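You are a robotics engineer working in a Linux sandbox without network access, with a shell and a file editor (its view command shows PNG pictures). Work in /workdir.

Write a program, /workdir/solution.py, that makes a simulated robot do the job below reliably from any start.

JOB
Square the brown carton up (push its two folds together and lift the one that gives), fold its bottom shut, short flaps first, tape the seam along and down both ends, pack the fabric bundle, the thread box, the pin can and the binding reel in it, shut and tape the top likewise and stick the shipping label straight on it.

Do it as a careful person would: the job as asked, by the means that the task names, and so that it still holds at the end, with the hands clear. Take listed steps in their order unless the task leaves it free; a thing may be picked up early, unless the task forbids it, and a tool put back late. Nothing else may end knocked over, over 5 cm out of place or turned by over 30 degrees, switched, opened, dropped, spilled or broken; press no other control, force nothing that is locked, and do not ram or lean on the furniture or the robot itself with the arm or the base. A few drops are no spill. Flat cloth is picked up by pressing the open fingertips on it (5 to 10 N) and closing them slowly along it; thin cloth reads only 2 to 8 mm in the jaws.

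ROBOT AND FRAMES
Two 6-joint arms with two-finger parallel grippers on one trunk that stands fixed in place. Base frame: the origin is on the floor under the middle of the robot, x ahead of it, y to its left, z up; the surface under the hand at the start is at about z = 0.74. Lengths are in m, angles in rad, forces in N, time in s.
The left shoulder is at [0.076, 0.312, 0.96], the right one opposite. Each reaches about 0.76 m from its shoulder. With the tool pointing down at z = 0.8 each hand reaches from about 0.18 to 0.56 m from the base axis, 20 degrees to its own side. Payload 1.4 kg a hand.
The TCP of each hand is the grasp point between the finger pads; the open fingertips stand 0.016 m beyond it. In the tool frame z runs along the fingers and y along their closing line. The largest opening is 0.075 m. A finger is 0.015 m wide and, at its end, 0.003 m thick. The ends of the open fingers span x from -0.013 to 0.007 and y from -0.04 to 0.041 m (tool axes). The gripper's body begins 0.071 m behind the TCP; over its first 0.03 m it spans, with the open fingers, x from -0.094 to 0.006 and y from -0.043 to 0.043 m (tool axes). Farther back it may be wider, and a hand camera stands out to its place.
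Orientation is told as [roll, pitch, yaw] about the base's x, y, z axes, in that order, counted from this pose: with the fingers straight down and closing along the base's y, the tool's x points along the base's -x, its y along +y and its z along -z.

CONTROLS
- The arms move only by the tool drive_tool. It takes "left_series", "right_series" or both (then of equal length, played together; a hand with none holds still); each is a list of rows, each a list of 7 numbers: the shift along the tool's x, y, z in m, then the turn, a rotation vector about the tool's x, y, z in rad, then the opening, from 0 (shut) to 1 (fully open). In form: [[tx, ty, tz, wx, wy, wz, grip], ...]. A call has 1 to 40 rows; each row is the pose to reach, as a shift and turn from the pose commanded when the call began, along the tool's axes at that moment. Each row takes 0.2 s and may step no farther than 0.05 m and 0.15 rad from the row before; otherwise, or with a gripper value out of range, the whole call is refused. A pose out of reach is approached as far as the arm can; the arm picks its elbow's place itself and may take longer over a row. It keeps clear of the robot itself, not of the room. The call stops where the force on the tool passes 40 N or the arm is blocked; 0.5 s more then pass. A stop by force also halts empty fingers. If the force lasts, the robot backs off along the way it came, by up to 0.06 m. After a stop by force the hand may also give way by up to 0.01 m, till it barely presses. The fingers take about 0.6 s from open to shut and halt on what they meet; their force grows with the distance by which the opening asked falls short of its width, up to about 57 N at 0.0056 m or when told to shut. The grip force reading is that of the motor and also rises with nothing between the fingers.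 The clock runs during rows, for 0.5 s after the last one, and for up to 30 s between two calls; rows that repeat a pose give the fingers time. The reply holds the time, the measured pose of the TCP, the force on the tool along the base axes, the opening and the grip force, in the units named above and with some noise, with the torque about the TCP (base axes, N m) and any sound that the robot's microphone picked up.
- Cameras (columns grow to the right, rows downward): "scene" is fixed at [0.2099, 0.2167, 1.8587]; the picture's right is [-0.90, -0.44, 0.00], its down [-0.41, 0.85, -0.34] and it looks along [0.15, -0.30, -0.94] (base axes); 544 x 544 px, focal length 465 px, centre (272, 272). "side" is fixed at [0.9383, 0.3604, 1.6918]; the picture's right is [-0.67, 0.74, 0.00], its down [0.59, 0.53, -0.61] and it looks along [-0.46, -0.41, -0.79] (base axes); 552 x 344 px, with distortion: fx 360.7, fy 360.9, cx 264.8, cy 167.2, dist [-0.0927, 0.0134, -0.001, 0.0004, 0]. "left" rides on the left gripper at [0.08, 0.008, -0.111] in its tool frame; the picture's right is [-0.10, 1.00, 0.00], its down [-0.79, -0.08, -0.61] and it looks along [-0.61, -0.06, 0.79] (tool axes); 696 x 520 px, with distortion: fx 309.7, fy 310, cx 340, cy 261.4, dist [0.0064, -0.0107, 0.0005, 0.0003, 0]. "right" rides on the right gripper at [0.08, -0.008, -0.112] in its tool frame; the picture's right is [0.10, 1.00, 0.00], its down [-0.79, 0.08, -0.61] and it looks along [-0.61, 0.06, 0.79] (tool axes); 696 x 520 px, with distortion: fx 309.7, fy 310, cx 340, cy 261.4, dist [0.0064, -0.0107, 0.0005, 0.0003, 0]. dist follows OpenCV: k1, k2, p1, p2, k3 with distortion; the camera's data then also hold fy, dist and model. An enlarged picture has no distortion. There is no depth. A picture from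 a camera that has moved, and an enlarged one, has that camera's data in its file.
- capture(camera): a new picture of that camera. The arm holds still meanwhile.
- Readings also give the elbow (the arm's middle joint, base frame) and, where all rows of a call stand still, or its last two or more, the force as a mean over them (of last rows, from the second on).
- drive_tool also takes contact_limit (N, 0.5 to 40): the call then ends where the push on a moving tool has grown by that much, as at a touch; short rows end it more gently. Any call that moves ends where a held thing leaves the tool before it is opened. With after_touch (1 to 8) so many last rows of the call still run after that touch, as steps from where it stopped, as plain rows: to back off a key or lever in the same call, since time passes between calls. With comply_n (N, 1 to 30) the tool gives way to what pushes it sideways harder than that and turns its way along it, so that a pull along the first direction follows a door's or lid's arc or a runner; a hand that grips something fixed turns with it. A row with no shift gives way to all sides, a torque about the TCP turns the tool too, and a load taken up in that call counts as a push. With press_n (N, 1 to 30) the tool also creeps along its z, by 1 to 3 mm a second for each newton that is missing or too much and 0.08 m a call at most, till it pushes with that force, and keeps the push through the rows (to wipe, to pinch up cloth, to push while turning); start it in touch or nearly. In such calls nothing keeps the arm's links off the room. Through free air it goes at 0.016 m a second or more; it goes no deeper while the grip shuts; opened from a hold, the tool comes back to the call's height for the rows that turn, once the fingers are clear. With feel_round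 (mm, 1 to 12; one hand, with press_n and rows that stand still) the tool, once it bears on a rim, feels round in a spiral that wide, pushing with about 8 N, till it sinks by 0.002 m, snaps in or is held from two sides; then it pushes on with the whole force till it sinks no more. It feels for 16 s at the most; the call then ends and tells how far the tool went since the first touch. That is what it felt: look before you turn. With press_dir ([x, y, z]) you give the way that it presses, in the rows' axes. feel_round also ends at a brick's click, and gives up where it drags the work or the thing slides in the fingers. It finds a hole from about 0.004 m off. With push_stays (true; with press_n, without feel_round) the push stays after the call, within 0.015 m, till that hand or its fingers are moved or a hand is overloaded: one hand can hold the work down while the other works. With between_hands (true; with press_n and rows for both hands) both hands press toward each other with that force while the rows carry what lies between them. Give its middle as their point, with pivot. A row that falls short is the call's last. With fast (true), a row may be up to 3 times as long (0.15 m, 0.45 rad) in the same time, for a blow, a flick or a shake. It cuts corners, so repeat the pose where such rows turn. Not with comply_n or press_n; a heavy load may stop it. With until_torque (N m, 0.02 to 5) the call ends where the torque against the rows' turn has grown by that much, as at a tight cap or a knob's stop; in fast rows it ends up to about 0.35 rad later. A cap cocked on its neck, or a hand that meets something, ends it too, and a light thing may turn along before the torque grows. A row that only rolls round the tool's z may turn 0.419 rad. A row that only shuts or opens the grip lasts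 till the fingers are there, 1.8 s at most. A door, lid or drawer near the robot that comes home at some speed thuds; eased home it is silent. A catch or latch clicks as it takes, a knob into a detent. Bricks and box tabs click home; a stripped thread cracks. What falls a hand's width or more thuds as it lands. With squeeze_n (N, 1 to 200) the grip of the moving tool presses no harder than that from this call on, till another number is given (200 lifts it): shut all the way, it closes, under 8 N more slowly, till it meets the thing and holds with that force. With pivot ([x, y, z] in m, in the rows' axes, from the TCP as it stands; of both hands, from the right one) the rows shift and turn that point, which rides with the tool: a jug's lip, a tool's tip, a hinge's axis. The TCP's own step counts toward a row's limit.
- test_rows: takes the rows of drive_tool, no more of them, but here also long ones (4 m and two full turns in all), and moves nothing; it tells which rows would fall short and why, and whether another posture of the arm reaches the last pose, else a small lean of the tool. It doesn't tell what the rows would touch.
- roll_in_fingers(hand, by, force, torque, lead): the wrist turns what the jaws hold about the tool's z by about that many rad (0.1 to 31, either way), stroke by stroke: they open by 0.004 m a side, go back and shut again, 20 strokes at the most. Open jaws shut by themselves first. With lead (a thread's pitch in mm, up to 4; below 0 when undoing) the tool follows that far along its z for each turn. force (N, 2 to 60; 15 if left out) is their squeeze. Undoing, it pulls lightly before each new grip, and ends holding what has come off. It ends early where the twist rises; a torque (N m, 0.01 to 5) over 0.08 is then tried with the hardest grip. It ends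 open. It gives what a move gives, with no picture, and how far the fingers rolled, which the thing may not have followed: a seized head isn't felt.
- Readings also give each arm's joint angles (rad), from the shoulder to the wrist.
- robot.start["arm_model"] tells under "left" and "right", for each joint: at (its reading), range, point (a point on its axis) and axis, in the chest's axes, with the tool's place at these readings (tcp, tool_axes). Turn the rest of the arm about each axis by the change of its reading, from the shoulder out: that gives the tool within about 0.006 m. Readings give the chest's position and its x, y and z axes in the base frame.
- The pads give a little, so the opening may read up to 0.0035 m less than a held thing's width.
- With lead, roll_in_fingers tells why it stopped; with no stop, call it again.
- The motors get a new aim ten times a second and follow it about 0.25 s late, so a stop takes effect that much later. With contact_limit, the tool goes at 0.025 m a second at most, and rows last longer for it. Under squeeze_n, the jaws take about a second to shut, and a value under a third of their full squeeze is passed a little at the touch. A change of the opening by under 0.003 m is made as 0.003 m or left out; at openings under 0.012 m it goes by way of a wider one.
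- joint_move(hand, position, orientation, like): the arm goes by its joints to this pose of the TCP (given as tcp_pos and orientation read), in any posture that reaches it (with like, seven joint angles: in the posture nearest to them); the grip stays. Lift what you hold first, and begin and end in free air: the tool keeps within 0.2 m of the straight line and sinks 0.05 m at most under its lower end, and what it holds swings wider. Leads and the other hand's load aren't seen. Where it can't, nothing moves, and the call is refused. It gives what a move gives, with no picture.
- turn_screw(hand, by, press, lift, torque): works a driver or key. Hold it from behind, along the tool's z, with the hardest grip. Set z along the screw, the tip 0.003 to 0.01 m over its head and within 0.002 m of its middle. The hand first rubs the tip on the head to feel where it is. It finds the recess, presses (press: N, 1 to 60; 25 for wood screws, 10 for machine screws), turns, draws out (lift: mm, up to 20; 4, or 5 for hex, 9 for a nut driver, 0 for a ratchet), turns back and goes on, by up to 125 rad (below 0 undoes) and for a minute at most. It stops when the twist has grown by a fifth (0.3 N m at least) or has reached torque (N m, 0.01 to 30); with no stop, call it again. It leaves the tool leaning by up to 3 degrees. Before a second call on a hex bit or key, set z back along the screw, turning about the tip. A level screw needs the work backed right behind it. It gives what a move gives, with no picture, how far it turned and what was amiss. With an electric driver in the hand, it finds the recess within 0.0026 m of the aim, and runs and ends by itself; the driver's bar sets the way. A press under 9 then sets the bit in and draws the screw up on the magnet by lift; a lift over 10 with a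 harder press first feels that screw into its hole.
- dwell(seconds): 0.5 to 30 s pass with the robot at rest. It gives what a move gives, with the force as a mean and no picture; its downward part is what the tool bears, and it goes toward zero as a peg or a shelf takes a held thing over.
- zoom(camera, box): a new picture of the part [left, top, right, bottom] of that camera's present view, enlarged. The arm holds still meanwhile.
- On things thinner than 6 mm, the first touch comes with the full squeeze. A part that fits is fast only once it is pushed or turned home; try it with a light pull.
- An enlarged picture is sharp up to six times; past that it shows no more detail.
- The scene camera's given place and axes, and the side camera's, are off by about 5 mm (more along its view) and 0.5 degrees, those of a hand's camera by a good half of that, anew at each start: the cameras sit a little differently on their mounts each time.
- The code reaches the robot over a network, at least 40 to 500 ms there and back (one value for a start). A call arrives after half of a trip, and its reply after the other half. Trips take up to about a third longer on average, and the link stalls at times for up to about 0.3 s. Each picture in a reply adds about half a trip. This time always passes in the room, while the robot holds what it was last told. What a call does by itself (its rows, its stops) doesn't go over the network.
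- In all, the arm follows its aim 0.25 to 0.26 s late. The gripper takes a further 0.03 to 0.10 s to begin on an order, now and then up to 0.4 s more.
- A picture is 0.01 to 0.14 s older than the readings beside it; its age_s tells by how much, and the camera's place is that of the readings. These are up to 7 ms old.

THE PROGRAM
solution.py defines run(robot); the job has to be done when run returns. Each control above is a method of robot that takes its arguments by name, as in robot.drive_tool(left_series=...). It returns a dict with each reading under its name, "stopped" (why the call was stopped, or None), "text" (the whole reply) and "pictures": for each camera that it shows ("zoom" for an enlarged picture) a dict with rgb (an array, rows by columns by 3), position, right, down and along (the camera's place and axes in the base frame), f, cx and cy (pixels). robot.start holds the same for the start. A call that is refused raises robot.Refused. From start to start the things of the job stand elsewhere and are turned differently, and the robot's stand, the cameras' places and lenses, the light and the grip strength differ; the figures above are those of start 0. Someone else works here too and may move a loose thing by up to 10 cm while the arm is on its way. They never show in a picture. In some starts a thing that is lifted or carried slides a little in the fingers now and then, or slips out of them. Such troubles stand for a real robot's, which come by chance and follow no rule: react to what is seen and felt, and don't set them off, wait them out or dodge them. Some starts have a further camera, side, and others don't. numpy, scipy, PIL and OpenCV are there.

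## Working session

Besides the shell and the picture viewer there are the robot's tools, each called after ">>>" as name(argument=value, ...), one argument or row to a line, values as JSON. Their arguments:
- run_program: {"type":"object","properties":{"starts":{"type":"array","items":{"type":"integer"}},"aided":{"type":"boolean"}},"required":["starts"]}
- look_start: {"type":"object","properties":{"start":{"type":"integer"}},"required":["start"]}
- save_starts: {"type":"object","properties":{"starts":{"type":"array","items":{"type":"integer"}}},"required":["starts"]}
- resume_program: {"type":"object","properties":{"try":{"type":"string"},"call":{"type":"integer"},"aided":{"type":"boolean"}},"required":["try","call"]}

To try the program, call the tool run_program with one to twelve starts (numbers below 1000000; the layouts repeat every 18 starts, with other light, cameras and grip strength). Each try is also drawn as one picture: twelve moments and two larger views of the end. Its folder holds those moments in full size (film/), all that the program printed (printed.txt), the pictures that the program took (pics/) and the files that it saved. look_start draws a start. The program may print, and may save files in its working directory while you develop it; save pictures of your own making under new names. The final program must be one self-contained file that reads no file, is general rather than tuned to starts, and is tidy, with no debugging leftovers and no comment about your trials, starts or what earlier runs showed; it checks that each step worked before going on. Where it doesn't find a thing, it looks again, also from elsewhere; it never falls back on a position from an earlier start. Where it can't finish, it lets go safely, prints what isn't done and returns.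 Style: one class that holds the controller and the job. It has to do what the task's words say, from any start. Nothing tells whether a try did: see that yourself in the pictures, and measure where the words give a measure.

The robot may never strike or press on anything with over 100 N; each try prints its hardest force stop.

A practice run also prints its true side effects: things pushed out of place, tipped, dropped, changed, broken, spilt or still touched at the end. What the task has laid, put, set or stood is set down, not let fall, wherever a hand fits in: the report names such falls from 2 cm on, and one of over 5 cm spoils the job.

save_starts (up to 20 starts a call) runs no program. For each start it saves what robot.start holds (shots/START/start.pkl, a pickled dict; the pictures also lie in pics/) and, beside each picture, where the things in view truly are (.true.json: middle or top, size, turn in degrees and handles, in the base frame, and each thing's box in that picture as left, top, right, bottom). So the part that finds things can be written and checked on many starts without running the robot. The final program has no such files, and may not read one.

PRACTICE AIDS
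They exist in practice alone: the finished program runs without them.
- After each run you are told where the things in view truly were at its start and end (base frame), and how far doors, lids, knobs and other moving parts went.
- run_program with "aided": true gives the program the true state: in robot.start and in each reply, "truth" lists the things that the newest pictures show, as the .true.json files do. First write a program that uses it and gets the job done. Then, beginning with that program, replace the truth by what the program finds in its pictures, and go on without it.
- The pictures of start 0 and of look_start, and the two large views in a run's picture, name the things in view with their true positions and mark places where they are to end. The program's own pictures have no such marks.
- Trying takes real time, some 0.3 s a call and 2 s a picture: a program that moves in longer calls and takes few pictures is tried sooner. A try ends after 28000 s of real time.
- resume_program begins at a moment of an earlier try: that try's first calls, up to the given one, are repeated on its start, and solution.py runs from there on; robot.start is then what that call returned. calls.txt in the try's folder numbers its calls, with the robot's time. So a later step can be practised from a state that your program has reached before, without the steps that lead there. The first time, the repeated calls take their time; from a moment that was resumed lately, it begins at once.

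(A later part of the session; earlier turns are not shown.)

```bash
cd /workdir; cat src/d_ctl.py
```

```text
def require(condition, complaint):
    if not condition:
        raise RuntimeError(complaint)


class Packer:
    """The controller of both arms, what it knows of the table, and the job."""

    def __init__(self, robot):
        self.robot = robot
        self.readings = dict(robot.start)
        self.arm_error = {hand: np.zeros(12) for hand in SIDE}
        self.lag = {hand: np.zeros(6) for hand in SIDE}
        self.load = dict.fromkeys(SIDE)  # the name of what a hand carries, and the grasp on it
        self.way, self.sent, self.adrift = {}, {}, set()
        self.take_over()
        views = {camera: view_of(robot.start['pictures'][camera]) for camera in ('scene', *SIDE)}
        self.mount = {hand: on(inverse(self.pose(hand)), Pose(*views[hand][:2])) for hand in SIDE}
        self.whole, self.scene_error = views['scene'], np.zeros(6)
        self.sounds = ''
        self.things, self.last_seen, self.taken_from = {}, {}, {}
        self.carton = self.edge = self.room = self.zone = None
        self.bench = self.flat_spot = self.gun_spot = None

    # ------------------------------------------------------------ moving

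    def call(self, control, **arguments):
        """Uses one of the robot's controls, and keeps the readings and sounds that come back."""
        reply = getattr(self.robot, control)(**arguments)
        self.readings.update(reply)
        self.sounds += ''.join(line for line in reply.get('text', '').splitlines() if 'heard' in line)
        return reply

    def read_joints(self, hand):
        return np.delete(vec(*self.readings[hand + '_joint angles']), 2)

    def pose(self, hand):
        return truly(hand, self.read_joints(hand), self.arm_error[hand])

    def opening(self, hand):
        return self.readings[hand + '_opening']

    def arrived(self, hands, slack):
        """Whether these hands have come this near to their waypoints."""
        return all(norm(self.pose(hand).p - self.way[hand].p) < slack for hand in hands)

    def take_over(self):
        """Goes on from where the arms stand; their aims are not known exactly till they are anchored."""
        for hand in SIDE:
            q, grip = self.read_joints(hand), 0 if self.load[hand] else min(self.opening(hand) / JAWS, 1)
            self.way[hand] = Way(*self.pose(hand), grip)
            self.sent[hand] = np.append(q + self.deflection(hand, q, ZERO, ZERO), grip)
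            self.adrift.add(hand)

    def deflection(self, hand, q, force, at):
        """How far the joints yield to this force and to the gun's weight."""
        pose, points, axes = chain(hand, q)
        moments = np.cross(pose.p + pose.R @ at - points, force)
        if self.load[hand] and self.load[hand][0] == GUN:
            gun = on(pose, inverse(self.load[hand][1]))
            moments += np.cross(gun.p + gun.R @ vec(.05, .01, GUN_MIDDLE) - points, Z * GUN_WEIGHT)
        return (moments * axes).sum(1) / STIFFNESS

    def midway(self, hand, goal, share, by_joints):
        """The joint angles part of the way to a waypoint, and the aim that holds them there."""
        start, error = self.way[hand], self.arm_error[hand]
        if by_joints:
            pose = forward(hand, solve(hand, start) * (1 - share) + solve(hand, goal) * share)
        else:
            pose = between(start, goal, share)
        q = solve(hand, shifted(pose, -error[6:9] - pose.R @ error[9:]))
        force = start.force * (1 - share) + goal.force * share
        return q, q + self.deflection(hand, q, force, goal.at) - error[:6]

    def tcp(self, hand, aim):
        return on(forward(hand, aim[:6]), Pose(TIP_TO_TCP, np.eye(3)))

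    def rows_needed(self, hand, aims, step):
        """Into how many rows a path must be cut so that none is longer than a step."""
        poses = [self.tcp(hand, aim) for aim in aims]
        widest = max(max(norm(a.p - b.p) / step, norm(rotation_vector(a.R @ b.R.T)) / min(step * 8, .14))
                     for a, b in zip(poses, poses[1:]))
        return int(widest * (len(poses) - 1)) + 1

    def move(self, *stations, step=.02, by_joints=False, **options):
        """Takes the hands through stations, each a dict with a waypoint for every hand that moves."""
        aims = {hand: [self.sent[hand]] for hand in stations[0]}
        for hand, goal in itertools.chain(*[station.items() for station in stations]):
            nearest = forward(hand, np.clip(solve(hand, goal), LOWEST, HIGHEST))
            require(norm(nearest.p - goal.p) < .015, f'a pose is out of reach of the {hand} hand')
        for station in stations:
            count = max(self.rows_needed(hand, [self.midway(hand, goal, i / 6, by_joints)[1] for i in range(7)], step)
                        for hand, goal in station.items())
            for hand, goal in station.items():
                before, grip = self.midway(hand, goal, 0, False)[0], self.way[hand].grip
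                goal = goal._replace(grip=grip) if goal.grip is None else goal
                for share in np.arange(1, count + 1) / count:
                    q, aim = self.midway(hand, goal, share, by_joints)
                    self.lag[hand] = np.clip(self.lag[hand] + 2 * (q - before), -FRICTION_LAG, FRICTION_LAG)
                    aims[hand].append(np.append(np.clip(aim + self.lag[hand], LOWEST, HIGHEST),
                                                grip + (goal.grip - grip) * share))
                    before = q
                self.way[hand] = goal
        self.play(aims, options)

    def play(self, aims, options):
        """Sends lists of joint aims, each with a grip, as rows that are short enough."""
        rows = []
        for i in range(1, len(next(iter(aims.values())))):
            parts = max(self.rows_needed(hand, aim[i - 1:i + 1], .048) for hand, aim in aims.items())
            rows += [{hand: aim[i - 1] + (aim[i] - aim[i - 1]) * (k + 1) / parts for hand, aim in aims.items()}
                     for k in range(parts)]
        for first in range(0, len(rows), 40):
            series = {}
            for hand in aims:
                start = inverse(self.tcp(hand, self.sent[hand]))
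                steps = [(on(start, self.tcp(hand, row[hand])), row[hand]) for row in rows[first:first + 40]]
                series[hand + '_series'] = [np.r_[pose.p, rotation_vector(pose.R), np.clip(aim[6], 0, 1)].tolist()
                                            for pose, aim in steps]
                self.sent[hand] = steps[-1][1]
            reply = self.call('drive_tool', **series, **options)
            self.adrift |= {hand for hand in aims if f'{hand} hand out of reach' in reply['text']}
            if stopped := reply['stopped']:
                self.take_over()
                break
        lost = [hand for hand, load in self.load.items() if f'({hand} hand): the held thing left' in (stopped or '')
                or (load and load[0] != LABEL and self.opening(hand) < .012)]
        self.load.update(dict.fromkeys(lost))
        require(not lost, 'a thing has slipped out of the jaws')
        require(not stopped, f'a move was {stopped}')

    def go(self, hand, *ways, **options):
        self.move(*[{hand: way} for way in ways], **options)

    def both(self, *makers, **options):
        """Moves both hands through the waypoints that each maker gives for a hand."""
        self.move(*[{hand: maker(hand) for hand in SIDE} for maker in makers], **options)

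    def grip(self, hands, opening, newtons=200):
        self.move({hand: self.way[hand]._replace(grip=opening) for hand in hands}, squeeze_n=newtons)

    def posts(self, *skipped):
        """Cylinders that cover the trunk and all that is on the table."""
        posts = [TRUNK]
        posts += [carried(pose, POSTS[name]) for name, pose in self.things.items() if name not in skipped]
        if self.carton and 'carton' not in skipped:
            posts.append(carton_posts(self.carton))
        return np.vstack(posts)

    def balls(self, hand, q, grip):
        """Balls that cover an arm and its load."""
        balls = arm_balls(hand, q, grip)
        if not self.load[hand]:
            return balls
        name, grasp = self.load[hand]
        return np.vstack([balls, carried(on(forward(hand, q), inverse(grasp)), BALLS[name])])

    def route(self, hand, goal, other_way):
        """Waypoints that lead a hand by its joints to a goal without touching anything."""
        start, posts = self.way[hand], self.posts()
        grip = max(start.grip, goal.grip or 0)
        other = self.balls(OTHER[hand], solve(OTHER[hand], other_way), 1)

        def room(q):
            balls = self.balls(hand, q, grip)
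            return min((balls[:, 2] - balls[:, 3]).min() - TABLE, post_gap(balls, posts),
                       ball_gap(balls, other) - .02)

        ends = [(q, room(q)) for q in (solve(hand, start), solve(hand, goal))]

        def shortfall(vias):
            knots = [ends[0][0], *[solve(hand, via) for via in vias], ends[1][0]]
            path = np.vstack([np.linspace(a, b, int(abs(b - a).max() / .1) + 3) for a, b in zip(knots, knots[1:])])
            return max(min(.03, *[free - .004 + .08 * norm(q - end) for end, free in ends]) - room(q) for q in path)

        def lifted(way, up, back):
            return eased(hand, Way(way.p + Z * up - outward(hand, way.p) * back, way.R))

        middle = Way(*forward(hand, (ends[0][0] + ends[1][0]) / 2))
        choices = [[]] + [[lifted(way, up, back) for way in ways]
                          for up, back in ((.04, 0), (.05, .05), (.1, .02), (.1, .1), (.16, .06), (.22, .1))
                          for ways in ([goal], [start], [start, goal], [start, middle, goal])]
        tried = []
        for vias in choices:
            if not vias or margin(hand, *vias) > 0:
                tried.append((shortfall(vias), vias))
                if tried[-1][0] <= 0:
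                    break
        lack, vias = min(tried, key=lambda pair: pair[0])
        require(lack < .022, f'there is no free way for the {hand} hand')
        return [*vias, goal]

    def travel(self, **goals):
        """Takes hands through free air to their goals."""
        routes = {hand: self.route(hand, goal, goals.get(OTHER[hand], self.way[OTHER[hand]]))
                  for hand, goal in goals.items()}
        self.move(*[{hand: route[min(i, len(route) - 1)] for hand, route in routes.items()}
                    for i in range(max(map(len, routes.values())))],
                  step=.03 if any(self.load[hand] for hand in goals) else .045, by_joints=True)
        for hand in goals:
            if hand in self.adrift or not self.arrived([hand], .012):
                self.anchor(hand)
            require(self.arrived([hand], .03), f'the {hand} hand is held up')

    def anchor(self, hand):
        """Tells an arm its aim outright, since rows only add to the aim that it has."""
        tcp = self.tcp(hand, self.sent[hand])
        with contextlib.suppress(self.robot.Refused):
            self.call('joint_move', hand=hand, position=tcp.p.tolist(),
                      orientation=Rotation.from_matrix(tcp.R @ DOWN).as_euler('xyz').tolist(),
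                      like=np.insert(self.sent[hand][:6], 2, 0).tolist())
            self.adrift.discard(hand)

    def park(self, *hands):
        """Takes hands out of the scene camera's view of the table."""
        away = {hand: parked(hand) for hand in hands or SIDE if norm(self.way[hand].p - parked(hand).p) > .001}
        if away:
            self.travel(**away)

    # ------------------------------------------------------------ seeing

    def zoom(self, *box):
        return self.call('zoom', camera='scene', box=[int(v) for v in box])['pictures']['zoom']

    def close_up(self, point, half):
        """The scene camera's enlarged view of what lies this far round a point."""
        size = vec(*self.whole.image.shape[1::-1])
        reach = size / size.min() * min(half * self.whole.focal[0] / norm(self.whole.p - point), size.min() / 2)
        middle = np.clip(project(self.whole, point), reach, size - reach)
        return nudged(view_of(self.zoom(*(middle - reach), *(middle + reach))), self.scene_error)

    def overview(self):
        """The scene camera's whole view, put together from its enlarged quarters."""
        rows, columns = (n // 2 for n in self.whole.image.shape[:2])
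        tiles = [[self.zoom(x, y, x + columns, y + rows) for x in (0, columns)] for y in (0, rows)]
        rgb = np.vstack([np.hstack([tile['rgb'] for tile in row]) for row in tiles])
        return nudged(view_of({**tiles[0][0], 'rgb': rgb}), self.scene_error)

    def hand_view(self, hand):
        view = view_of(self.call('capture', camera=hand)['pictures'][hand])
        return view._replace(**on(self.pose(hand), self.mount[hand])._asdict())

    def unhidden(self, view):
        """The mask of the pixels that no arm hides."""
        mask = np.ones(view.image.shape[:2], np.uint8)
        for hand in SIDE:
            balls = self.balls(hand, solve(hand, self.pose(hand)), self.opening(hand) / JAWS)
            depths = (balls[:, :3] - view.p) @ view.R[:, 2]
            for pixel, depth, radius in zip(project(view, balls[:, :3]), depths, balls[:, 3]):
                if depth > .07:
                    cv2.circle(mask, tuple(map(int, pixel)), int((radius + .003) * view.focal[0] / depth) + 6, 0, -1)
        return mask

    def over_table(self, points):
        """How far points lie behind the table's edge."""
        return points[..., 0] - self.edge[0] - self.edge[1] * points[..., 1]

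    def usable(self, view):
        """The mask of the pixels in which brown card can be told from what lies behind it."""
        pixels = np.dstack(np.indices(view.image.shape[:2])[::-1]).astype(float)
        return self.unhidden(view) * (self.over_table(ground(view, pixels, TABLE)) > .008)

    def viewpoints(self, hand, target, count):
        """Poses from which a hand's camera sees a target: the highest, and others as unlike as can be."""
        posts, mount, found = self.posts(), self.mount[hand], []
        sight = mount.R @ unit(vec(0, -.25, 1))
        swing = bearing(outward(hand, target))
        for pitch, swerve, roll, distance in itertools.product(
                (0, -20, -40, -55), (-35, 0, 35), (-100, -50, 0, 50, 100), (.3, .38)):
            R = turn(Z, swing) @ turn(Y, pitch) @ turn(X, swerve) @ DOWN @ turn(Z, roll)
            way = Way(target - R @ (mount.p + sight * distance), R, 1)
            balls = hand_balls(way, 1)
            if (margin(hand, way) > .15 and (R @ sight)[2] < -.6 and way.p[0] > .27 and balls[:, 0].max() < .66
                    and balls[:, 2].min() > TABLE + .12 and post_gap(balls, posts) > .04):
                found.append((solve(hand, way) * vec(1, 1, 1, 1.5, 2, 1), way))
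        chosen = sorted(found, key=lambda pair: -place(pair[1], mount.p)[2])[:1]
        while len(chosen) < min(count, len(found)):
            chosen.append(max(found, key=lambda pair: min(norm(pair[0] - q) for q, _ in chosen)))
        return [way for _, way in sorted(chosen, key=lambda pair: pair[0][5])]

    def note(self, name, view, middle, half):
        """Looks for a thing outside the carton, and keeps its pose if it is seen."""
        if self.carton and self.carton.down == SHUT:
            outline = cv2.convexHull(np.int32(project(view, CORNERS @ panels(self.carton)).reshape(-1, 2)))
            view = view._replace(image=cv2.fillConvexPoly(view.image.copy(), outline, (0, 0, 0)))
        pose = detect(name, view, middle, half)
        if pose:
            self.things[name], self.last_seen[name] = pose, view
        return pose

    def survey(self, names):
        """Finds things anywhere on the table, if need be with a hand's camera."""
        self.park()
        view = self.overview()
        for name in [name for name in names if not self.note(name, view, *WORKTOP)]:
            self.search(name)
        return view

    def search(self, name):
        """Looks for a thing with the hands' cameras, first where it last was."""
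        for hand in sorted(SIDE, key=lambda hand: hand != HANDLER[name]):
            targets = [self.things[name].p] if name in self.things else []
            for target in targets + [vec(x, y * SIDE[hand], TABLE) for y in (.5, .3, .1) for x in (.42, .58)]:
                for way in self.viewpoints(hand, target, 1):
                    self.travel(**{hand: way})
                    if self.note(name, self.hand_view(hand), target, vec(.28, .28)):
                        return self.park()
            self.park()
        raise RuntimeError(f'the {name} is nowhere to be seen')

    def find(self, name):
        """Where a thing is now."""
        before = self.things.get(name)
        if not (before and self.note(name, self.close_up(before.p, .2), before.p, vec(.2, .2))):
            self.survey([name])
        return self.things[name]

    def look_closely(self, hand, name):
        """Corrects a thing's place by the hand's camera, and tells by how much."""
        middle = place(self.things[name], GUN_HUB if name == GUN else Z * ITEMS[name][2])
        view, half = self.hand_view(hand), np.full(2, .042 if name == GUN else round(.4 * ITEMS[name][0], 3))
        known = plan_of(self.last_seen[name], middle, half, middle[2])
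        seen, usable = (plan_of(view._replace(image=image), middle, half + .024, middle[2]).image
                        for image in (view.image, self.unhidden(view)))
        score, shift = likeness(known.image, seen, usable > 0)
        require(score > .38, f'the {name} has moved')
        self.things[name] = shifted(self.things[name], shift)
        self.last_seen[name] = shifted(self.last_seen[name], shift)
        return norm(shift)

    def find_carton(self, *guesses, anywhere=False):
        """The carton's pose, from the guess that comes nearest to what the cameras show."""
        def look(view, least, turns=range(-60, 61, 5), far=.2):
            nonlocal best
            tries = [changed(guess, 0, 0, yaw) for guess in guesses for yaw in turns]
            carton, fit = fit_carton(view, tries, self.usable(view), far)
            if fit > max(best, least):
                self.carton, self.last_seen['carton'], best = carton, view, fit

        best, expected = 0, guesses[0].p
        self.park()
        if not anywhere:
            look(self.close_up(expected, .28), FAIR_FIT, range(-12, 13, 6), .08)
        if best < GOOD_FIT:
            look(self.close_up(expected, .4), FAIR_FIT)
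        for hand in SIDE:
            if not best and (ways := self.viewpoints(hand, expected, 1)):
                self.travel(**{hand: ways[0]})
                look(self.hand_view(hand), GOOD_FIT)
                self.park()
        require(best, 'the carton does not look as it should')
        return self.carton

    def map_table(self):
        """Finds the things, the table's edge and the flat carton."""
        view = self.survey([*ITEMS, GUN, LABEL])
        self.edge = table_edge(plan_of(view, *WORKTOP, TABLE))
        middle = (self.things[GUN].p[1] + self.things[LABEL].p[1]) / 2
        self.find_carton(on_its_side(self.edge[0] + .15, middle, 0, 2), anywhere=True)

    def map_room(self):
        """Notes how much bare table lies round each spot; the hands' cameras show the table's ends."""
        plan = plan_of(self.overview(), *WORKTOP, TABLE)
        free = clear(plan.image)
        points = plan.corner + np.dstack(np.indices(free.shape)) / 1000
        ends = {hand: vec(.5, .5 * SIDE[hand], TABLE) for hand in SIDE}
        self.travel(**{hand: self.viewpoints(hand, end, 1)[0] for hand, end in ends.items()})
        for hand, end in ends.items():
            free |= clear(plan_of(self.hand_view(hand), *WORKTOP, TABLE).image) & (norm(points - end[:2]) < .25)
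        self.park()
        free, depth = free.astype(np.uint8), self.over_table(points)
        for x, y, _, radius in self.posts(LABEL):
            cv2.circle(free, tuple(map(int, (vec(x, y) - plan.corner)[::-1] * 1000)), int(radius * 1000) + 30, 1, -1)
        free = (cv2.morphologyEx(free, cv2.MORPH_CLOSE, disc(9)) * (depth < .03) | free) * (depth > 0) * (depth < .45)
        self.room = Plan(plan.corner, cv2.distanceTransform(free, cv2.DIST_L2, 3) / 1000)

    def sighting(self, view, reaches):
        """The flat carton's outline in a view whose pose is only roughly known, or None."""
        def shape(x):
            return blocks_on(on(view, inverse(nudged(view, x))), blocks)

        blocks = panels(self.carton)
        usable = cv2.morphologyEx(bare(view.image).astype(np.uint8), cv2.MORPH_DILATE, disc(5))
        x, match = fit_outline(view, shape, vec(.02, .02, .02, .08, .08, .08), *card_edges(view), usable, reaches)
        good = abs(misses(view, edge_points(shape(x)), match)) < 1.5
        sound = good.sum() > max(40, .7 * len(good)) and norm(x[:3]) < .05 and norm(x[3:]) < .2
        return [part[good] for part in match] if sound else None

    def calibrate(self):
        """Finds the joints' offsets and the cameras' errors from views of the flat carton."""
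        sights = []
        for hand in SIDE:
            for way in self.viewpoints(hand, self.carton.p, 8):
                self.travel(**{hand: way})
                sights.append((hand, self.read_joints(hand), self.hand_view(hand)))
            self.park()
        before = self.carton
        require(norm(self.find_carton(before).p - before.p) < .003, 'the carton has moved')
        sights = [(*sight, self.sighting(sight[2], (36, 24, 14, 7, 3, 3))) for sight in sights]
        sights = [sight for sight in sights if sight[3]]
        scene = self.close_up(self.carton.p, .25)
        scene_match = self.sighting(scene, (6, 3, 3))
        require(scene_match and all(sum(s[0] == hand for s in sights) > 3 for hand in SIDE),
                'the cameras do not show the flat carton well')
        lens = vec(.002, .002, .004, .005, .005, .005)
        arm = np.r_[np.radians([.7, 1, 1.2, 2, 1.7, 3]), [.005] * 3, [.004] * 3, lens]
        spread = np.r_[.1, .1, 20, lens * 2, arm, arm]
        own = {hand: [view._replace(**self.mount[hand]._asdict()) for h, _, view, _ in sights if h == hand]
               for hand in SIDE}
        tips = {hand: fingertips(views, project(views[0], OPEN_TIPS)) for hand, views in own.items()}

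        def errors(x):
            arms = dict(zip(SIDE, np.split(x[9:], 2)))
            points = edge_points(panels(changed(self.carton, *x[:3])))
            pixels = [misses(nudged(scene, x[3:9]), points, scene_match) / 3]
            cameras = {hand: nudged(own[hand][0], arms[hand][12:]) for hand in SIDE}
            pixels += [misses(on(truly(hand, q, arms[hand]), cameras[hand]), points, match) / 3
                       for hand, q, _, match in sights]
            pixels += [(project(cameras[hand], OPEN_TIPS) - tips[hand]).ravel() for hand in SIDE]
            return np.r_[np.concatenate(pixels), x / spread]

        x = least_squares(errors, np.zeros(len(spread)), x_scale=spread, max_nfev=20).x
        self.scene_error = x[3:9]
        for hand, error in zip(SIDE, np.split(x[9:], 2)):
            self.arm_error[hand], self.mount[hand] = error[:12], nudged(self.mount[hand], error[12:])
```

```bash
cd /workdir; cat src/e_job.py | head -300
```

```text
    # ------------------------------------------------------------ loose things

    def room_round(self, posts):
        """How far cylinders stay from the table's edge and from what is no part of the job."""
        return (sample(self.room.image, (posts[:, :2] - self.room.corner)[:, ::-1] * 1000) - posts[:, 3]).min()

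    def comfort(self, name, pose, grasp, posts):
        """How well a grasp on a thing can be reached, up to 1; below 0 it cannot."""
        way = on(pose, grasp)
        reach = margin(HANDLER[name], way, shifted(way, Z * HOVER)) / .15
        if reach < 0:
            return -np.inf
        balls = hand_balls(way, way.grip)
        return min(reach, post_gap(balls, posts) / .01, ((balls[:, 2] - balls[:, 3]).min() - TABLE) / .004, 1)

    def best_grasp(self, name, grasps):
        """The comfort of the best of these grasps on a thing, and that grasp."""
        posts = self.posts(name)
        return max(((self.comfort(name, self.things[name], grasp, posts), grasp) for grasp in grasps),
                   key=lambda pair: pair[0])

    def kept_free(self):
        """Cylinders that cover the work zone and the gun's resting place."""
        return np.vstack([self.zone, carried(self.gun_spot, POSTS[GUN] + vec(0, 0, 0, .015))])

    def best_spot(self, name, grasp, *ignored):
        """A free place outside the work zone to set a thing down, and to take it from for its use."""
        posts, grasps = self.posts(name, *ignored), working_grasps(name)
        later_grasps = grasps[::1 + len(grasps) // 6]
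        taken = np.vstack([posts, self.zone if name == GUN else self.kept_free()])
        items, spots = self.posts(name, 'carton'), []
        for x, y, yaw in itertools.product(np.arange(.3, .68, .02), np.arange(.1, .74, .02) * SIDE[HANDLER[name]],
                                           range(0, 360, 10 if name == GUN else 30)):
            spot = lying(x, y, yaw)
            covered = carried(spot, POSTS[name])
            free = min(self.room_round(covered), level_gap(covered, taken), .025) / .025
            if free > 0 and (free := min(free, self.comfort(name, spot, grasp, posts))) > 0:
                free = min(free, max(self.comfort(name, spot, later, posts) for later in later_grasps))
                if free > 0:
                    spots.append((free + 5 * min(level_gap(covered, items), .04) - abs(y) / 3, spot))
        require(spots, f'there is no room for the {name}')
        return max(spots, key=lambda pair: pair[0])[1]

    def pick(self, name, grasps):
        """Lifts a thing that has just been found."""
        hand, width = HANDLER[name], HANDLE_WIDTH if name == GUN else ITEMS[name][1]
        comfort, grasp = self.best_grasp(name, grasps)
        require(comfort > -.5, f'the {name} cannot be grasped where it lies')
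        for _ in range(3):
            self.travel(**{hand: shifted(on(self.things[name], grasp), Z * HOVER)})
            if self.look_closely(hand, name) < .009:
                break
        way = on(self.things[name], grasp)
        self.go(hand, shifted(way, Z * HOVER * .8), way, step=.012)
        self.grip([hand], 0, 200 if name == GUN else 12)
        require(abs(self.opening(hand) - width + .003) < .009, f'the jaws have missed the {name}')
        self.taken_from[hand] = self.things.pop(name)
        held = on(inverse(self.taken_from[hand]), self.pose(hand))
        self.load[hand] = name, shifted(grasp, grasp.R @ ((held.p - grasp.p) @ grasp.R * vec(1, 0, 1)))
        self.go(hand, shifted(way, Z * HOVER, grip=0), step=.012)

    def gauge_gun(self):
        """Corrects the grasp on the gun by how far it is seen to have slid and sagged in the jaws."""
        grasp = self.load['right'][1]
        offset = hub_offset(on(grasp, on(inverse(self.pose('right')), self.hand_view('right'))))
        require(offset is not None and norm(offset) < .03, 'the tape gun sits badly in the jaws')
        pivot = place(grasp, TIP_TO_TCP) - X * offset[0]
        R = rotation(Y * offset[2] / (GUN_HUB - pivot)[0])
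        self.load['right'] = GUN, on(Pose(GUN_HUB - R @ (GUN_HUB + offset), R), grasp)

    def put(self, hand, spot):
        """Sets what a hand carries down on the table."""
        name, grasp = self.load[hand]
        way = on(spot, grasp)._replace(grip=0)
        self.travel(**{hand: shifted(way, Z * HOVER)})
        self.go(hand, way, step=.01)
        self.load[hand], self.things[name] = None, spot
        self.go(hand, way)
        self.grip([hand], grasp.grip)
        self.go(hand, shifted(self.way[hand], Z * HOVER))

    def drag(self, start, goal, spots):
        """Slides a thing to a goal with the back of a fingertip on each of these spots of it."""
        def spot(hand, share):
            return place(between(start, goal, share), spots[hand])

        def pads(share, height, down, pull=0):
            return {hand: pad(hand, spot(hand, share) + Z * height,
                              np.tanh((spot(hand, 1) - spot(hand, 0)) / .01) * pull - Z * down) for hand in spots}

        self.travel(**pads(0, .03, 0))
        self.move(pads(0, 0, 0), pads(0, 0, 4), *[pads(share / 4, 0, 4, 2.2) for share in range(1, 5)],
                  pads(1, 0, 4), step=.01)
        self.move(pads(1, .03, 0))

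    def pull_clear(self, name):
        """Slides an item that lies too far out, or too near to something, to where it can be grasped."""
        def merit(goal):
            path = np.vstack([carried(between(item, goal, share / 4), POSTS[name]) for share in range(1, 5)])
            if level_gap(path, others) < leeway or self.room_round(path) < 0:
                return -np.inf
            comfort = max(self.comfort(name, goal, grasp, others) for grasp in moving_grasps(name))
            return max(comfort, -5) + .3 * (level_gap(path[-3:], self.zone) > .01) - 3 * norm(goal.p - item.p)

        item, others = self.things[name], self.posts(name, 'carton' if self.carton.skew < 3 else None)
        leeway = min(level_gap(carried(item, POSTS[name]), others) - .003, .005)
        goal = max((on(item, lying(far * cos(angle), far * sin(angle), 0, 0))
                    for far in (.04, .07, .1, .13) for angle in range(0, 360, 15)), key=merit)
        self.drag(item, goal, {HANDLER[name]: Z * ITEMS[name][2]})
        self.things[name] = goal
        self.park()

    def relocate(self, name):
        """Moves a thing out of the work zone, to where it lies well for its use."""
        self.find(name)
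        comfort, grasp = self.best_grasp(name, moving_grasps(name))
        if comfort < .3 and name in ITEMS:
            return self.pull_clear(name)
        spot = self.best_spot(name, grasp)
        self.pick(name, [grasp])
        self.put(HANDLER[name], spot)
        self.park()

    def fetch(self, name):
        """Lifts a thing with a grasp that suits its use."""
        for _ in range(4):
            self.find(name)
            if self.best_grasp(name, working_grasps(name))[0] > .3:
                break
            self.relocate(name)
        self.pick(name, working_grasps(name))

    # ------------------------------------------------------------ the job

    def plan_zone(self):
        """Chooses where to open the carton and where to work on it, clear of the label's feeder."""
        feeder = carried(self.things[LABEL], POSTS[LABEL])
        sheet = np.array([(x, y, 0, .025) for x in np.linspace(-.103, .103, 6) for y in np.linspace(-.163, .163, 9)])
        hands = np.array([(0, .24, 0, .05), (0, -.22, 0, .05), (.06, -.23, 0, .05)])
        tumble = np.array([(x, y, 0, .04) for x in (-.04, .03, .1) for y in (-.07, 0, .07)])
        start = lying(*self.carton.p[:2], heading(self.carton))
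        leeway = .02 - min(level_gap(carried(start, sheet), feeder), .015)

        def swept(flat):
            return np.vstack([carried(between(start, flat, share / 6), sheet) for share in range(7)])

        def merit(flat):
            free = min(level_gap(carried(flat, sheet), feeder), level_gap(swept(flat), feeder) + leeway,
                       post_gap(hand_balls(poke(flat, .19, 0), .5), feeder) + .005,
                       self.over_table(carried(flat, hands)).min() - .03)
            return min(free, .02) * 10 - norm((flat.p[:2] - (.48, .01)) * (2, 1))

        def bench_merit(bench):
            crease = solve('left', long_pinch(standing(*bench.p[:2], CREASE_YAW, down=SHUT), FAR, 84))
            free = min(level_gap(carried(bench, tumble), feeder), post_gap(arm_balls('left', crease, 0), feeder) + .005)
            return min(free, .025) * 10 + bench.p[1]

        self.flat_spot = max((lying(x, y, 0) for x in np.arange(.43, .51, .01) for y in np.arange(-.11, .06, .01)),
                             key=merit)
        self.bench = max((lying(.455, y, 0) for y in np.arange(-.11, -.015, .01)), key=bench_merit)
        self.zone = np.vstack([(*self.bench.p, .19), carried(self.flat_spot, hands), swept(self.flat_spot)])

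    def make_room(self):
        """Clears the work zone of items, and lays the gun ready for taping."""
        self.survey([*ITEMS, GUN])
        self.plan_zone()
        self.gun_spot = self.best_spot(GUN, self.best_grasp(GUN, moving_grasps(GUN))[1], *ITEMS)
        for name in [*ITEMS] * 3:
            if level_gap(carried(self.things[name], POSTS[name]), self.kept_free()) < -.005:
                self.relocate(name)
                self.find(name)
        self.relocate(GUN)
        self.gun_spot = self.things[GUN]

    def slide_carton(self, goal, spots):
        """Drags the carton till it is seen at the goal."""
        for slack in (1, 1, 1.2, 1.5):
            self.find_carton(self.carton)
            if max(norm(self.carton.p - goal.p) / .018, abs(heading(self.carton) - heading(goal)) / 5) < slack:
                return
            self.drag(self.carton, goal, spots)
            self.carton = goal
        raise RuntimeError('the carton does not slide into place')

    def open_carton(self):
        """Pushes the two folds together and lifts the left one till the walls give."""
        def touching(height):
            return {'left': poke(flat, half + .009, height), 'right': shifted(stop(flat, -half - .015), Z * height)}

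        def contact(hand):
            return place(on(inverse(flat), self.pose(hand)), X * .007 * (hand == 'left'))

        def push(lift, newtons):
            across = vec(0, np.sqrt((2 * half - .004) ** 2 - lift ** 2), lift)
            force = -unit(across) * newtons
            self.move({'left': poke(flat, fold + across[1], floor + lift - .004, force=force),
                       'right': stop(flat, fold, force=vec(0, -force[1], -8))}, step=.008)
            return norm(contact('left') - contact('right'))

        self.slide_carton(on_its_side(*self.flat_spot.p[:2], 0, 2),
                          {hand: vec(.004, .12 * SIDE[hand], 0) for hand in SIDE})
        flat, half = lying(*self.carton.p[:2], heading(self.carton)), HALF_LENGTH + HALF_WIDTH
        self.travel(**touching(.04))
        self.move(touching(.008), touching(-.015), step=.01)
        floor, fold = contact('left')[2], contact('right')[1]
        push(0, 1)
        length = push(0, 8)
        require(abs(length - 2 * half) < .012, 'the fingers are not on the folds')
        gave = any(push(lift, newtons) < length - .012
                   for lift, newtons in ((.03, 10), (.06, 15), (.09, 20), (.12, 20), (.15, 22), (.18, 26)))
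        if not gave:
            push(.06, 12)
            push(0, 4)
        require(gave, 'the folds do not give')
        self.move(*[opened(flat, fold, *step) for step in ((40, 10), (60, 9), (80, 7), (100, 5))], step=.01)
        self.move(*[opened(flat, fold, *step) for step in ((80, 2), (60, 1), (45, 0), (30, 0))], step=.012)
        self.both(lambda hand: shifted(self.way[hand], vec(0, .025 * SIDE[hand], .04), force=ZERO))
        self.carton = on_its_side(*flat.p[:2], heading(self.carton), 38)
        self.find_carton(*sheared(self.carton, -36, -24, -12, 0, 12))
        require(self.carton.skew > 18, 'the carton has fallen flat again')

    def stand_up(self, goal):
        """Swings the lying carton upright by its upper flap."""
        def merit(choice):
            hand, ways = choice
            free = min(post_gap(arm_balls(hand, solve(hand, way), .7), self.posts('carton')) for way in ways[:2])
            return min(margin(hand, *ways), free * 10 + .03, .08)

        choices = itertools.product((33, 39, 45, 22, 51), ('right', 'left'), (-.06 * cos(goal.skew), 0, -.06))
        hand, ways = max(((hand, raising(hand, self.carton, goal, lean, along)) for lean, hand, along in choices),
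                         key=merit)
        self.travel(**{hand: ways[0]})
        self.go(hand, ways[1], step=.015)
        self.hold_card([hand])
        self.go(hand, *ways[2:-1])
        self.carton = goal
        self.grip([hand], .65)
        self.go(hand, ways[-1])

    def holds_card(self, hand):
        return .0008 < self.opening(hand) < .007

    def hold_card(self, hands):
        self.grip(hands, 0)
        require(all(map(self.holds_card, hands)), 'the jaws have missed a flap')

    def before_bench(self, skew):
        """The upright carton a little nearer than the bench, as far as the table's edge allows."""
        x, y, _ = self.bench.p
        return standing(x - np.clip(self.over_table(self.bench.p) - .075, .012, .032), y, 0, skew)

    def erect(self):
        """Stands the opened carton on its top flaps."""
        if not upright(self.carton):
            self.stand_up(standing(*self.bench.p[:2], 0, self.carton.skew + 8))
            self.find_carton(*sheared(self.carton, -10, 0, 10))

    def square(self):
        """Bends the walls well beyond square, since they spring back."""
        def pinches(carton, height=0):
            return lambda hand: above(hand, squaring_pinch(hand, carton), height)

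        self.erect()
        self.travel(**{hand: pinches(self.carton, .07)(hand)._replace(grip=.6) for hand in SIDE})
        self.both(pinches(self.carton), step=.015)
        self.hold_card(SIDE)
        self.both(*[pinches(self.before_bench(skew), .005) for skew in (90, 120, 152)])
        self.carton = standing(*self.bench.p[:2], 0)
        self.both(pinches(self.before_bench(90), .005), pinches(self.carton, .015), pinches(self.carton))
        self.grip(SIDE, .5)
        self.both(pinches(self.carton, .07))
        self.find_carton(*sheared(self.carton, -45, -30, -15, -5))
        require(self.carton.skew > 76, 'the carton does not stay square')

    def fold_short_flaps(self):
        """Pushes both short flaps in at once, as far beyond level as there is room."""
        def pushes(angle, push=0, gap=0):
            return lambda hand: short_push(hand, carton, angle, push, gap)

        carton = self.carton
        last = 142 if carton.down == OPEN else 122
        self.travel(**{hand: pushes(0, gap=.025)(hand) for hand in SIDE})
        self.both(pushes(0), pushes(15, 3), pushes(35, 6), step=.01)
        if not self.arrived(SIDE, .026):
            self.both(pushes(0, gap=.025))
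            raise RuntimeError('a short flap is caught')
        self.both(pushes(60, 6), pushes(90, 5), pushes(110, 4), pushes(last, 4), step=.01)
        folded = self.arrived(SIDE, .026)
        self.both(pushes(110), pushes(85), pushes(60), pushes(40, gap=.02), step=.015)
        self.carton = carton._replace(skew=90, up=(0, last / 2, 0, last / 2))
        require(folded, 'the short flaps do not go down')
        self.find_carton(self.carton)

    def pinch_long_flap(self, wall):
        way = long_pinch(self.carton, wall, 0)._replace(grip=.6)
        if wall == FAR:
            way = pitched(way, hinge(self.carton, wall).R[:, 1], 10)
        self.travel(left=backed(way, .06))
        self.go('left', way, step=.015)
```

```bash
cd /workdir; tail -n +301 src/e_job.py; tail -5 src/d_ctl.py
```

```text
        self.hold_card(['left'])

    def carry_by_flap(self, wall, angle, yaw):
        """Slides the carton by its pinched flap to the middle of the bench and turns it to this yaw."""
        start = self.carton
        self.carton = standing(*self.bench.p[:2], yaw, 90, start.up, start.down)
        self.go('left', *[long_pinch(start._replace(**between(start, self.carton, share / 3)._asdict()), wall, angle)
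                          for share in (1, 2, 3)], step=.01)

    def crease_long_flap(self, wall, start):
        """Bends the pinched flap from this angle down on to the short ones, and lets it spring back."""
        self.go('left', *[long_pinch(self.carton, wall, angle, 2 + angle / 14)
                          for angle in np.linspace(start, 84, 6)[1:]], step=.01)
        require(self.holds_card('left') and self.arrived(['left'], .026), 'a long flap does not go down')
        self.go('left', long_pinch(self.carton, wall, 62, 2), long_pinch(self.carton, wall, 45), step=.012)

    def release_long_flap(self, near_angle):
        self.grip(['left'], .3)
        self.go('left', backed(self.way['left'], .06))
        self.carton = self.carton._replace(up=(near_angle, 85, 40, 85))
        self.find_carton(self.carton)

    def fold_far_flap(self):
        """Starts the far long flap over the short ones, which the right hand holds down."""
        self.travel(right=short_hold(self.carton, .07))
        self.go('right', short_hold(self.carton, .03), short_hold(self.carton, -.013, 3), step=.01)
        self.pinch_long_flap(FAR)
        self.go('left', *[long_pinch(self.carton, FAR, angle, 2) for angle in (25, 40, 55)], step=.01)
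        self.grip(['right'], .1)
        self.go('right', *[shifted(short_hold(self.carton, z), Y * y, grip=.1) for y, z in ((0, .03), (-.02, .1))])
        self.park('right')
        self.carry_by_flap(FAR, 55, CREASE_YAW)
        self.crease_long_flap(FAR, 55)
        self.release_long_flap(0)

    def fold_near_flap(self):
        """Folds the near long flap, and turns the carton by it to where the gun can follow the seam."""
        self.pinch_long_flap(NEAR)
        self.carry_by_flap(NEAR, 0, 18)
        self.crease_long_flap(NEAR, 0)
        self.carry_by_flap(NEAR, 45, SEAM_YAW)
        self.release_long_flap(40)

    def press_long_flaps(self):
        """Pushes both long flaps level at once, so that they stay low enough for one hand to span them."""
        def pushes(*angle_push_and_gap):
            return {hand: long_push(hand, self.carton, *angle_push_and_gap) for hand in SIDE}

        self.travel(**pushes(18, 0, .015))
        self.move(pushes(25), pushes(50, 2), pushes(70, 5), pushes(91, 7), step=.008)
        self.move(pushes(65, 1), pushes(45), pushes(30, 0, .015), step=.012)
        self.carton = self.carton._replace(up=(47, 85, 47, 85))
        self.find_carton(self.carton)

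    def roll(self, *points):
        """Takes the gun's roller through points: y, z, tilt, and its push ahead and down."""
        self.go('right', *[rolling(self.carton, self.load['right'][1], y, z, tilt, vec(0, ahead, -down))
                           for y, z, tilt, ahead, down in points], step=.006)
        roller, goal = (place(pose, self.way['right'].at) for pose in (self.pose('right'), self.way['right']))
        require(norm(roller - goal) < .06, 'the tape gun is held up')
        return place(inverse(rim(self.carton)), roller)

    def hold_seam(self):
        """Holds both long flaps shut with the open left hand."""
        self.travel(left=seam_hold(self.carton, .075))
        self.go('left', *[seam_hold(self.carton, *step) for step in ((.035, 0), (.02, 4), (.004, 8), (.004, 20))],
                step=.008)
        require(abs(self.pose('left').p[2] - self.way['left'].p[2]) < .012, 'the long flaps do not lie level')

    def start_tape(self):
        """Rolls tape up the right end and on to the middle of the seam."""
        self.travel(right=rolling(self.carton, self.load['right'][1], -ON_END - .035, -.05, 0))
        self.gauge_gun()
        self.sounds = ''
        x, y, _ = self.roll((-ON_END - .03, -.05, 0, 0, 0), (-ON_END, -.05, 0, 0, 0), (-ON_END, -.05, 0, 6.5, 0))
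        require(abs(y + ON_END) < .015, "the roller is not on the carton's end")
        self.carton = shifted(self.carton, self.carton.R @ vec(-x, y + ON_END, 0))
        self.roll((-ON_END, -.004, 0, 6.5, 0))
        require('rip' in self.sounds, 'no tape is heard to unroll on the right end')
        require(any(self.roll((-ON_END, z, 0, 2.5, 0))[1] > .018 - ON_END for z in np.arange(.014, .05, .006)),
                'the roller does not get over the edge')
        z = self.roll((.025 - ON_END, ON_TOP, 0, 1, 1), (.025 - ON_END, ON_TOP, 0, 1, 7), (-.02, ON_TOP, 0, .4, 8))[2]
        require(abs(z - ON_TOP) < .014, 'the roller is not on the seam')
        self.load['right'] = GUN, shifted(self.load['right'][1], X * (ON_TOP - z))

    def end_tape(self):
        """Rolls tape along the rest of the seam and down the left end."""
        carton = self.carton
        self.go('left', seam_hold(carton, .006), seam_hold(carton, .04), step=.01)
        self.go('left', brace(carton, .03), by_joints=True)
        self.go('left', brace(carton, .004), brace(carton, .004, 18), step=.008)
        self.roll((.04, ON_TOP, 28, .4, 8), (ON_END - .03, ON_TOP, 55, .4, 6.5))
        self.roll((ON_END - .012, ON_TOP, 55, 0, 2), (ON_END + .002, .003, 55, 0, .5))
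        self.sounds = ''
        self.roll((ON_END, -.008, 55, -2, .5), (ON_END, -.012, 55, -6, .5))
        y = self.roll((ON_END, -.06, 55, -6, .5))[1]
        require(abs(y - ON_END) < .015, "the roller is not on the carton's end")
        require('rip' in self.sounds, 'no tape is heard to unroll on the left end')

    def cut_tape(self):
        """Tilts the gun till its blade bites, and takes both hands off the carton."""
        self.sounds = ''
        for tilt in (34, 26, 18):
            if 'snap' not in self.sounds:
                self.roll((ON_END + .003, -.062, tilt, -6, .5))
        self.roll((ON_END + .003, -.06, 35, 0, 0), (ON_END + .03, -.055, 40, 0, 0))
        self.go('right', rolling(self.carton, self.load['right'][1], ON_END + .03, .05, 45))
        self.go('left', brace(self.carton, .004), brace(self.carton, .04)._replace(grip=.3), step=.006)
        self.carton = self.carton._replace(up=SHUT)
        self.park('left')

    def tape(self):
        """Tapes the upper seam along and down both ends, and lays the gun down again."""
        self.fetch(GUN)
        self.hold_seam()
        self.start_tape()
        self.end_tape()
        self.cut_tape()
        self.put('right', self.gun_spot)
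        self.find_carton(self.carton)
        require(taped_share(self.last_seen['carton'], self.carton) > .9, 'the tape does not cover the seam')

    def straighten(self, yaw):
        """Turns the shut carton back across the bench."""
        goal = standing(*self.bench.p[:2], yaw, 90, SHUT, self.carton.down)
        self.slide_carton(goal, {hand: vec(.05 * side, .078 * side, HALF_HEIGHT + CARD) for hand, side in SIDE.items()})

    def lay_on_side(self):
        """Lifts the carton between two fingertips and rolls it on to its far wall."""
        def squeezes(*where):
            return {hand: squeeze(hand, frame, *where) for hand in SIDE}

        self.straighten(0)
        before, frame = self.carton, lying(*self.carton.p[:2], heading(self.carton))
        self.travel(**squeezes(-.035, .125, 35, 0, .03))
        self.move(squeezes(-.035, .125, 35, 0), squeezes(-.035, .125, 35, 7), step=.01)
        self.move(*[squeezes(*where, 7) for where in ((-.03, .15, 42), (-.01, .185, 68), (.01, .18, 97))], step=.005)
        self.move(squeezes(.01, .16, 97, 7), squeezes(.02, .118, 100, 7), step=.006)
        self.move(squeezes(.02, .119, 100, 0), squeezes(.02, .122, 97, 0, .04), step=.01)
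        self.carton = on_its_side(*place(frame, X * .02)[:2], heading(before), 90, SHUT)
        on_side = self.find_carton(self.carton)
        self.find_carton(before)
        require(taped_share(self.last_seen['carton'], self.carton) < .5, 'the carton has not swung over')
        self.carton = on_side

    def on_its_bottom(self):
        """Finds the carton, whose outline is the same on its side as on its bottom, and tells which it is."""
        middle, yaw = place(self.find_carton(self.carton), Z * FLAP / 2), heading(self.carton)
        if gapes(self.last_seen['carton'], middle):
            return upright(self.find_carton(standing(*middle[:2], yaw, down=SHUT)))
        return upright(self.find_carton(on_its_side(middle[0] + FLAP / 2, middle[1], yaw, 90, SHUT)))

    def stand_on_bottom(self):
        if not self.on_its_bottom():
            self.stand_up(standing(*self.bench.p[:2], 0, down=SHUT))
            require(self.on_its_bottom(), 'the carton does not stand on its bottom')

    def pack(self, name):
        """Sets an item down in its corner of the carton."""
        hand = HANDLER[name]
        self.fetch(name)
        ways = lowering(self.carton, *self.load[hand])
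        try:
            self.travel(**{hand: ways[0]})
            self.go(hand, *ways[1:], step=.012)
        except RuntimeError:
            if self.load[hand] or norm((self.pose(hand).p - self.carton.p)[:2]) > .12:
                raise
            self.go(hand, ways[0])  # it slipped over the opening, so it may lie inside
            self.find_carton(self.carton)
            return require(not self.note(name, self.overview(), *WORKTOP), f'the {name} fell beside the carton')
        require(self.pose(hand).p[2] < rim(self.carton).p[2] - .015, f'the {name} does not go into the carton')
        self.load[hand] = None
        self.grip([hand], (ITEMS[name][1] + .008) / JAWS)
        self.go(hand, *ways[-2::-1])
        self.find_carton(self.carton)

    def take_label(self):
        """Pinches the end that stands out from the feeder and peels the label off."""
        label = shifted(self.find(LABEL), Z * LABEL_HEIGHT)
        self.travel(left=label_pinch(label, .05, .035)._replace(grip=.4))
        label = fit_label(self.hand_view('left'), label, height_spread=.02)
        require(label, 'the label is not where it was seen')
        self.go('left', label_pinch(label, .04), label_pinch(label), step=.01)
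        self.grip(['left'], 0)
        self.load['left'] = LABEL, label_pinch(lying(0, 0, 0, 0))._replace(R=pointing(X, -Y))
        self.go('left', label_pinch(label, -.01, .04), label_pinch(label, -.014, .11), step=.008)

    def label_spot(self):
        return on(rim(self.carton), lying(-.034, 0, -90, CARD))

    def lay_label(self):
        """Lays the label along the near flap, and lets go of it while the right hand holds it down."""
        self.straighten(LABEL_YAW)
        if not self.load['left']:
            self.take_label()
        spot, grasp = self.label_spot(), self.load['left'][1]
        self.travel(left=laying(spot, grasp, 42, .02))
        label = fit_label(self.close_up(spot.p, .15), on(self.pose('left'), inverse(grasp)), LABEL_DROOP)
        self.load['left'] = None
        require(label, 'the label is not in the jaws')
        grasp = on(inverse(label), Way(*self.pose('left')))
        self.go('left', *[laying(spot, grasp, *step) for step in ((42, .01), (42, 0), (20, 0), (0, 0))], step=.005)
        self.travel(right=stamp(spot, LABEL_THIRD, .03))
        self.go('right', *stamps(spot, LABEL_THIRD, .008)[:-2], step=.01)
        self.go('left', shifted(self.way['left'], Z * .004, grip=.15))
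        self.go('left', shifted(self.way['left'], spot.R @ vec(-.04, 0, .002)), step=.005)
        self.move({'left': shifted(self.way['left'], Z * .04), 'right': stamp(spot, .008, .03)})
        self.park('left')

    def press_label(self):
        """Presses the whole label on, and sees whether it lies straight."""
        spot = self.label_spot()
        self.travel(right=stamp(spot, 0, .03))
        self.go('right', *stamps(spot, -.01, -.029, -.047, .027, .047), stamp(spot, .047, .04), step=.012)
        self.find_carton(self.carton)
        spot = self.label_spot()
        label = fit_label(self.close_up(spot.p, .15), spot)
        require(label and label.R[:, 0] @ spot.R[:, 0] > cos(5), 'the label does not lie straight on the carton')

    def let_go(self):
        """Takes both hands off what they touch, sets down what they carry, and parks them."""
        busy = [hand for hand in ('right', 'left') if norm(self.pose(hand).p - parked(hand).p) > .05]
        if busy:
            self.move({hand: Way(*self.pose(hand), None if self.load[hand] else min(self.opening(hand) / JAWS + .2, 1))
                       for hand in busy})
        for hand in busy:
            way = self.way[hand]
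            self.go(hand, above(hand, way, .05) if self.load[hand] else eased(hand, backed(way, .06)))
        for hand, load in self.load.items():
            if load and load[0] != LABEL:
                self.put(hand, self.taken_from[hand])
        self.park()

    def look_again(self):
        """Finds the carton after a mishap, in which it may have sheared, risen or fallen."""
        if carton := self.carton:
            others = [lie(*carton.p[:2], heading(carton), skew)
                      for lie in (standing, on_its_side) for skew in (25, 45, 65, 85) if shears(carton)]
            self.find_carton(carton, *others)

    def attempt(self, step, *arguments):
        """Does a step; when it fails, lets go, looks at the carton again and begins the step anew."""
        for tries_left in (3, 2, 1, 0):
            try:
                if tries_left < 3:
                    self.let_go()
                    self.look_again()
                return step(*arguments)
            except (RuntimeError, self.robot.Refused) as trouble:
                if not tries_left:
                    raise
                print(f'Trying again, as {trouble}.')

    def work(self):
        """Does the job, or as much of it as can be done."""
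        shut = [(self.fold_short_flaps,), (self.fold_far_flap,), (self.fold_near_flap,), (self.press_long_flaps,)]
        job = {'square the carton up': [(self.map_table,), (self.calibrate,), (self.map_table,), (self.map_room,),
                                        (self.make_room,), (self.open_carton,), (self.erect,), (self.square,)],
               'fold its bottom shut': shut,
               'tape its bottom': [(self.tape,)],
               'pack it': [(self.lay_on_side,), (self.stand_on_bottom,), *[(self.pack, name) for name in ITEMS]],
               'shut its top': shut,
               'tape its top': [(self.tape,)],
               'stick the label on': [(self.lay_label,), (self.press_label,)]}
        try:
            for part, steps in list(job.items()):
                for step in steps:
                    self.attempt(*step)
                del job[part]
        except (RuntimeError, self.robot.Refused) as trouble:
            print(f'Stopped, as {trouble}. Still to do: {", ".join(job)}.')
            with contextlib.suppress(RuntimeError, self.robot.Refused):
                self.let_go()

        x = least_squares(errors, np.zeros(len(spread)), x_scale=spread, max_nfev=20).x
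        self.scene_error = x[3:9]
        for hand, error in zip(SIDE, np.split(x[9:], 2)):
            self.arm_error[hand], self.mount[hand] = error[:12], nudged(self.mount[hand], error[12:])
```

```bash
cd /workdir; ls runs | tail -14; cat runs/088_start115/printed.txt; ls runs/088_start115 runs/088_start115/film; tail -60 runs/088_start115/calls.txt | cut -c1-220
```

```text
087_start107
087_start108
088_start109
088_start110
088_start111
088_start112
088_start113
088_start114
088_start115
088_start116
088_start117
088_start119
088_start123
088_start126
Trying again, as a thing has slipped out of the jaws.
Trying again, as the right hand is held up.
Trying again, as row 19 steps farther than a row can; nothing moved.
Trying again, as row 5 steps farther than a row can; nothing moved.
Stopped, as the right hand is held up. Still to do: tape its bottom, pack it, shut its top, tape its top, stick the label on.
runs/088_start115:
calls.txt
film
film.png
pics
printed.txt
solution.py

runs/088_start115/film:
00_0s.png
01_27s.png
02_57s.png
03_86s.png
04_117s.png
05_158s.png
06_191s.png
07_244s.png
08_303s.png
09_379s.png
10_477s.png
11_570s.png
166 396.5 s drive_tool
167 398.2 s drive_tool
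168 402.3 s drive_tool
169 402.7 s zoom
170 409.4 s drive_tool
171 411.5 s drive_tool
172 412.8 s drive_tool
173 414.9 s drive_tool
174 420.0 s drive_tool
175 422.6 s drive_tool
176 425.3 s drive_tool
177 426.6 s drive_tool
178 428.3 s drive_tool
179 433.2 s drive_tool
180 433.5 s zoom
181 438.9 s drive_tool
182 443.5 s drive_tool
183 446.9 s drive_tool
184 451.5 s drive_tool
185 451.9 s zoom
186 452.6 s zoom
187 453.1 s zoom
188 453.7 s zoom
189 454.3 s zoom
190 454.9 s zoom
191 458.2 s drive_tool
192 458.5 s capture
193 461.5 s drive_tool
194 464.9 s drive_tool
195 465.2 s capture
196 467.4 s drive_tool
197 468.9 s drive_tool
198 471.1 s drive_tool
199 476.6 s drive_tool
200 483.3 s drive_tool
201 492.2 s drive_tool
202 492.6 s capture
203 497.1 s drive_tool
204 499.8 s drive_tool
205 502.5 s drive_tool
206 508.0 s drive_tool
207 512.7 s drive_tool
208 514.8 s drive_tool
209 518.9 s drive_tool
210 527.8 s drive_tool
211 530.5 s drive_tool
212 533.2 s drive_tool
213 536.0 s drive_tool
214 538.7 s drive_tool
215 542.1 s drive_tool
216 546.3 s drive_tool
217 548.2 s drive_tool
218 553.8 s drive_tool
219 558.0 s drive_tool
220 561.6 s drive_tool
221 562.6 s drive_tool
222 565.0 s drive_tool
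223 566.1 s drive_tool
224 567.6 s drive_tool
225 568.7 s drive_tool
```

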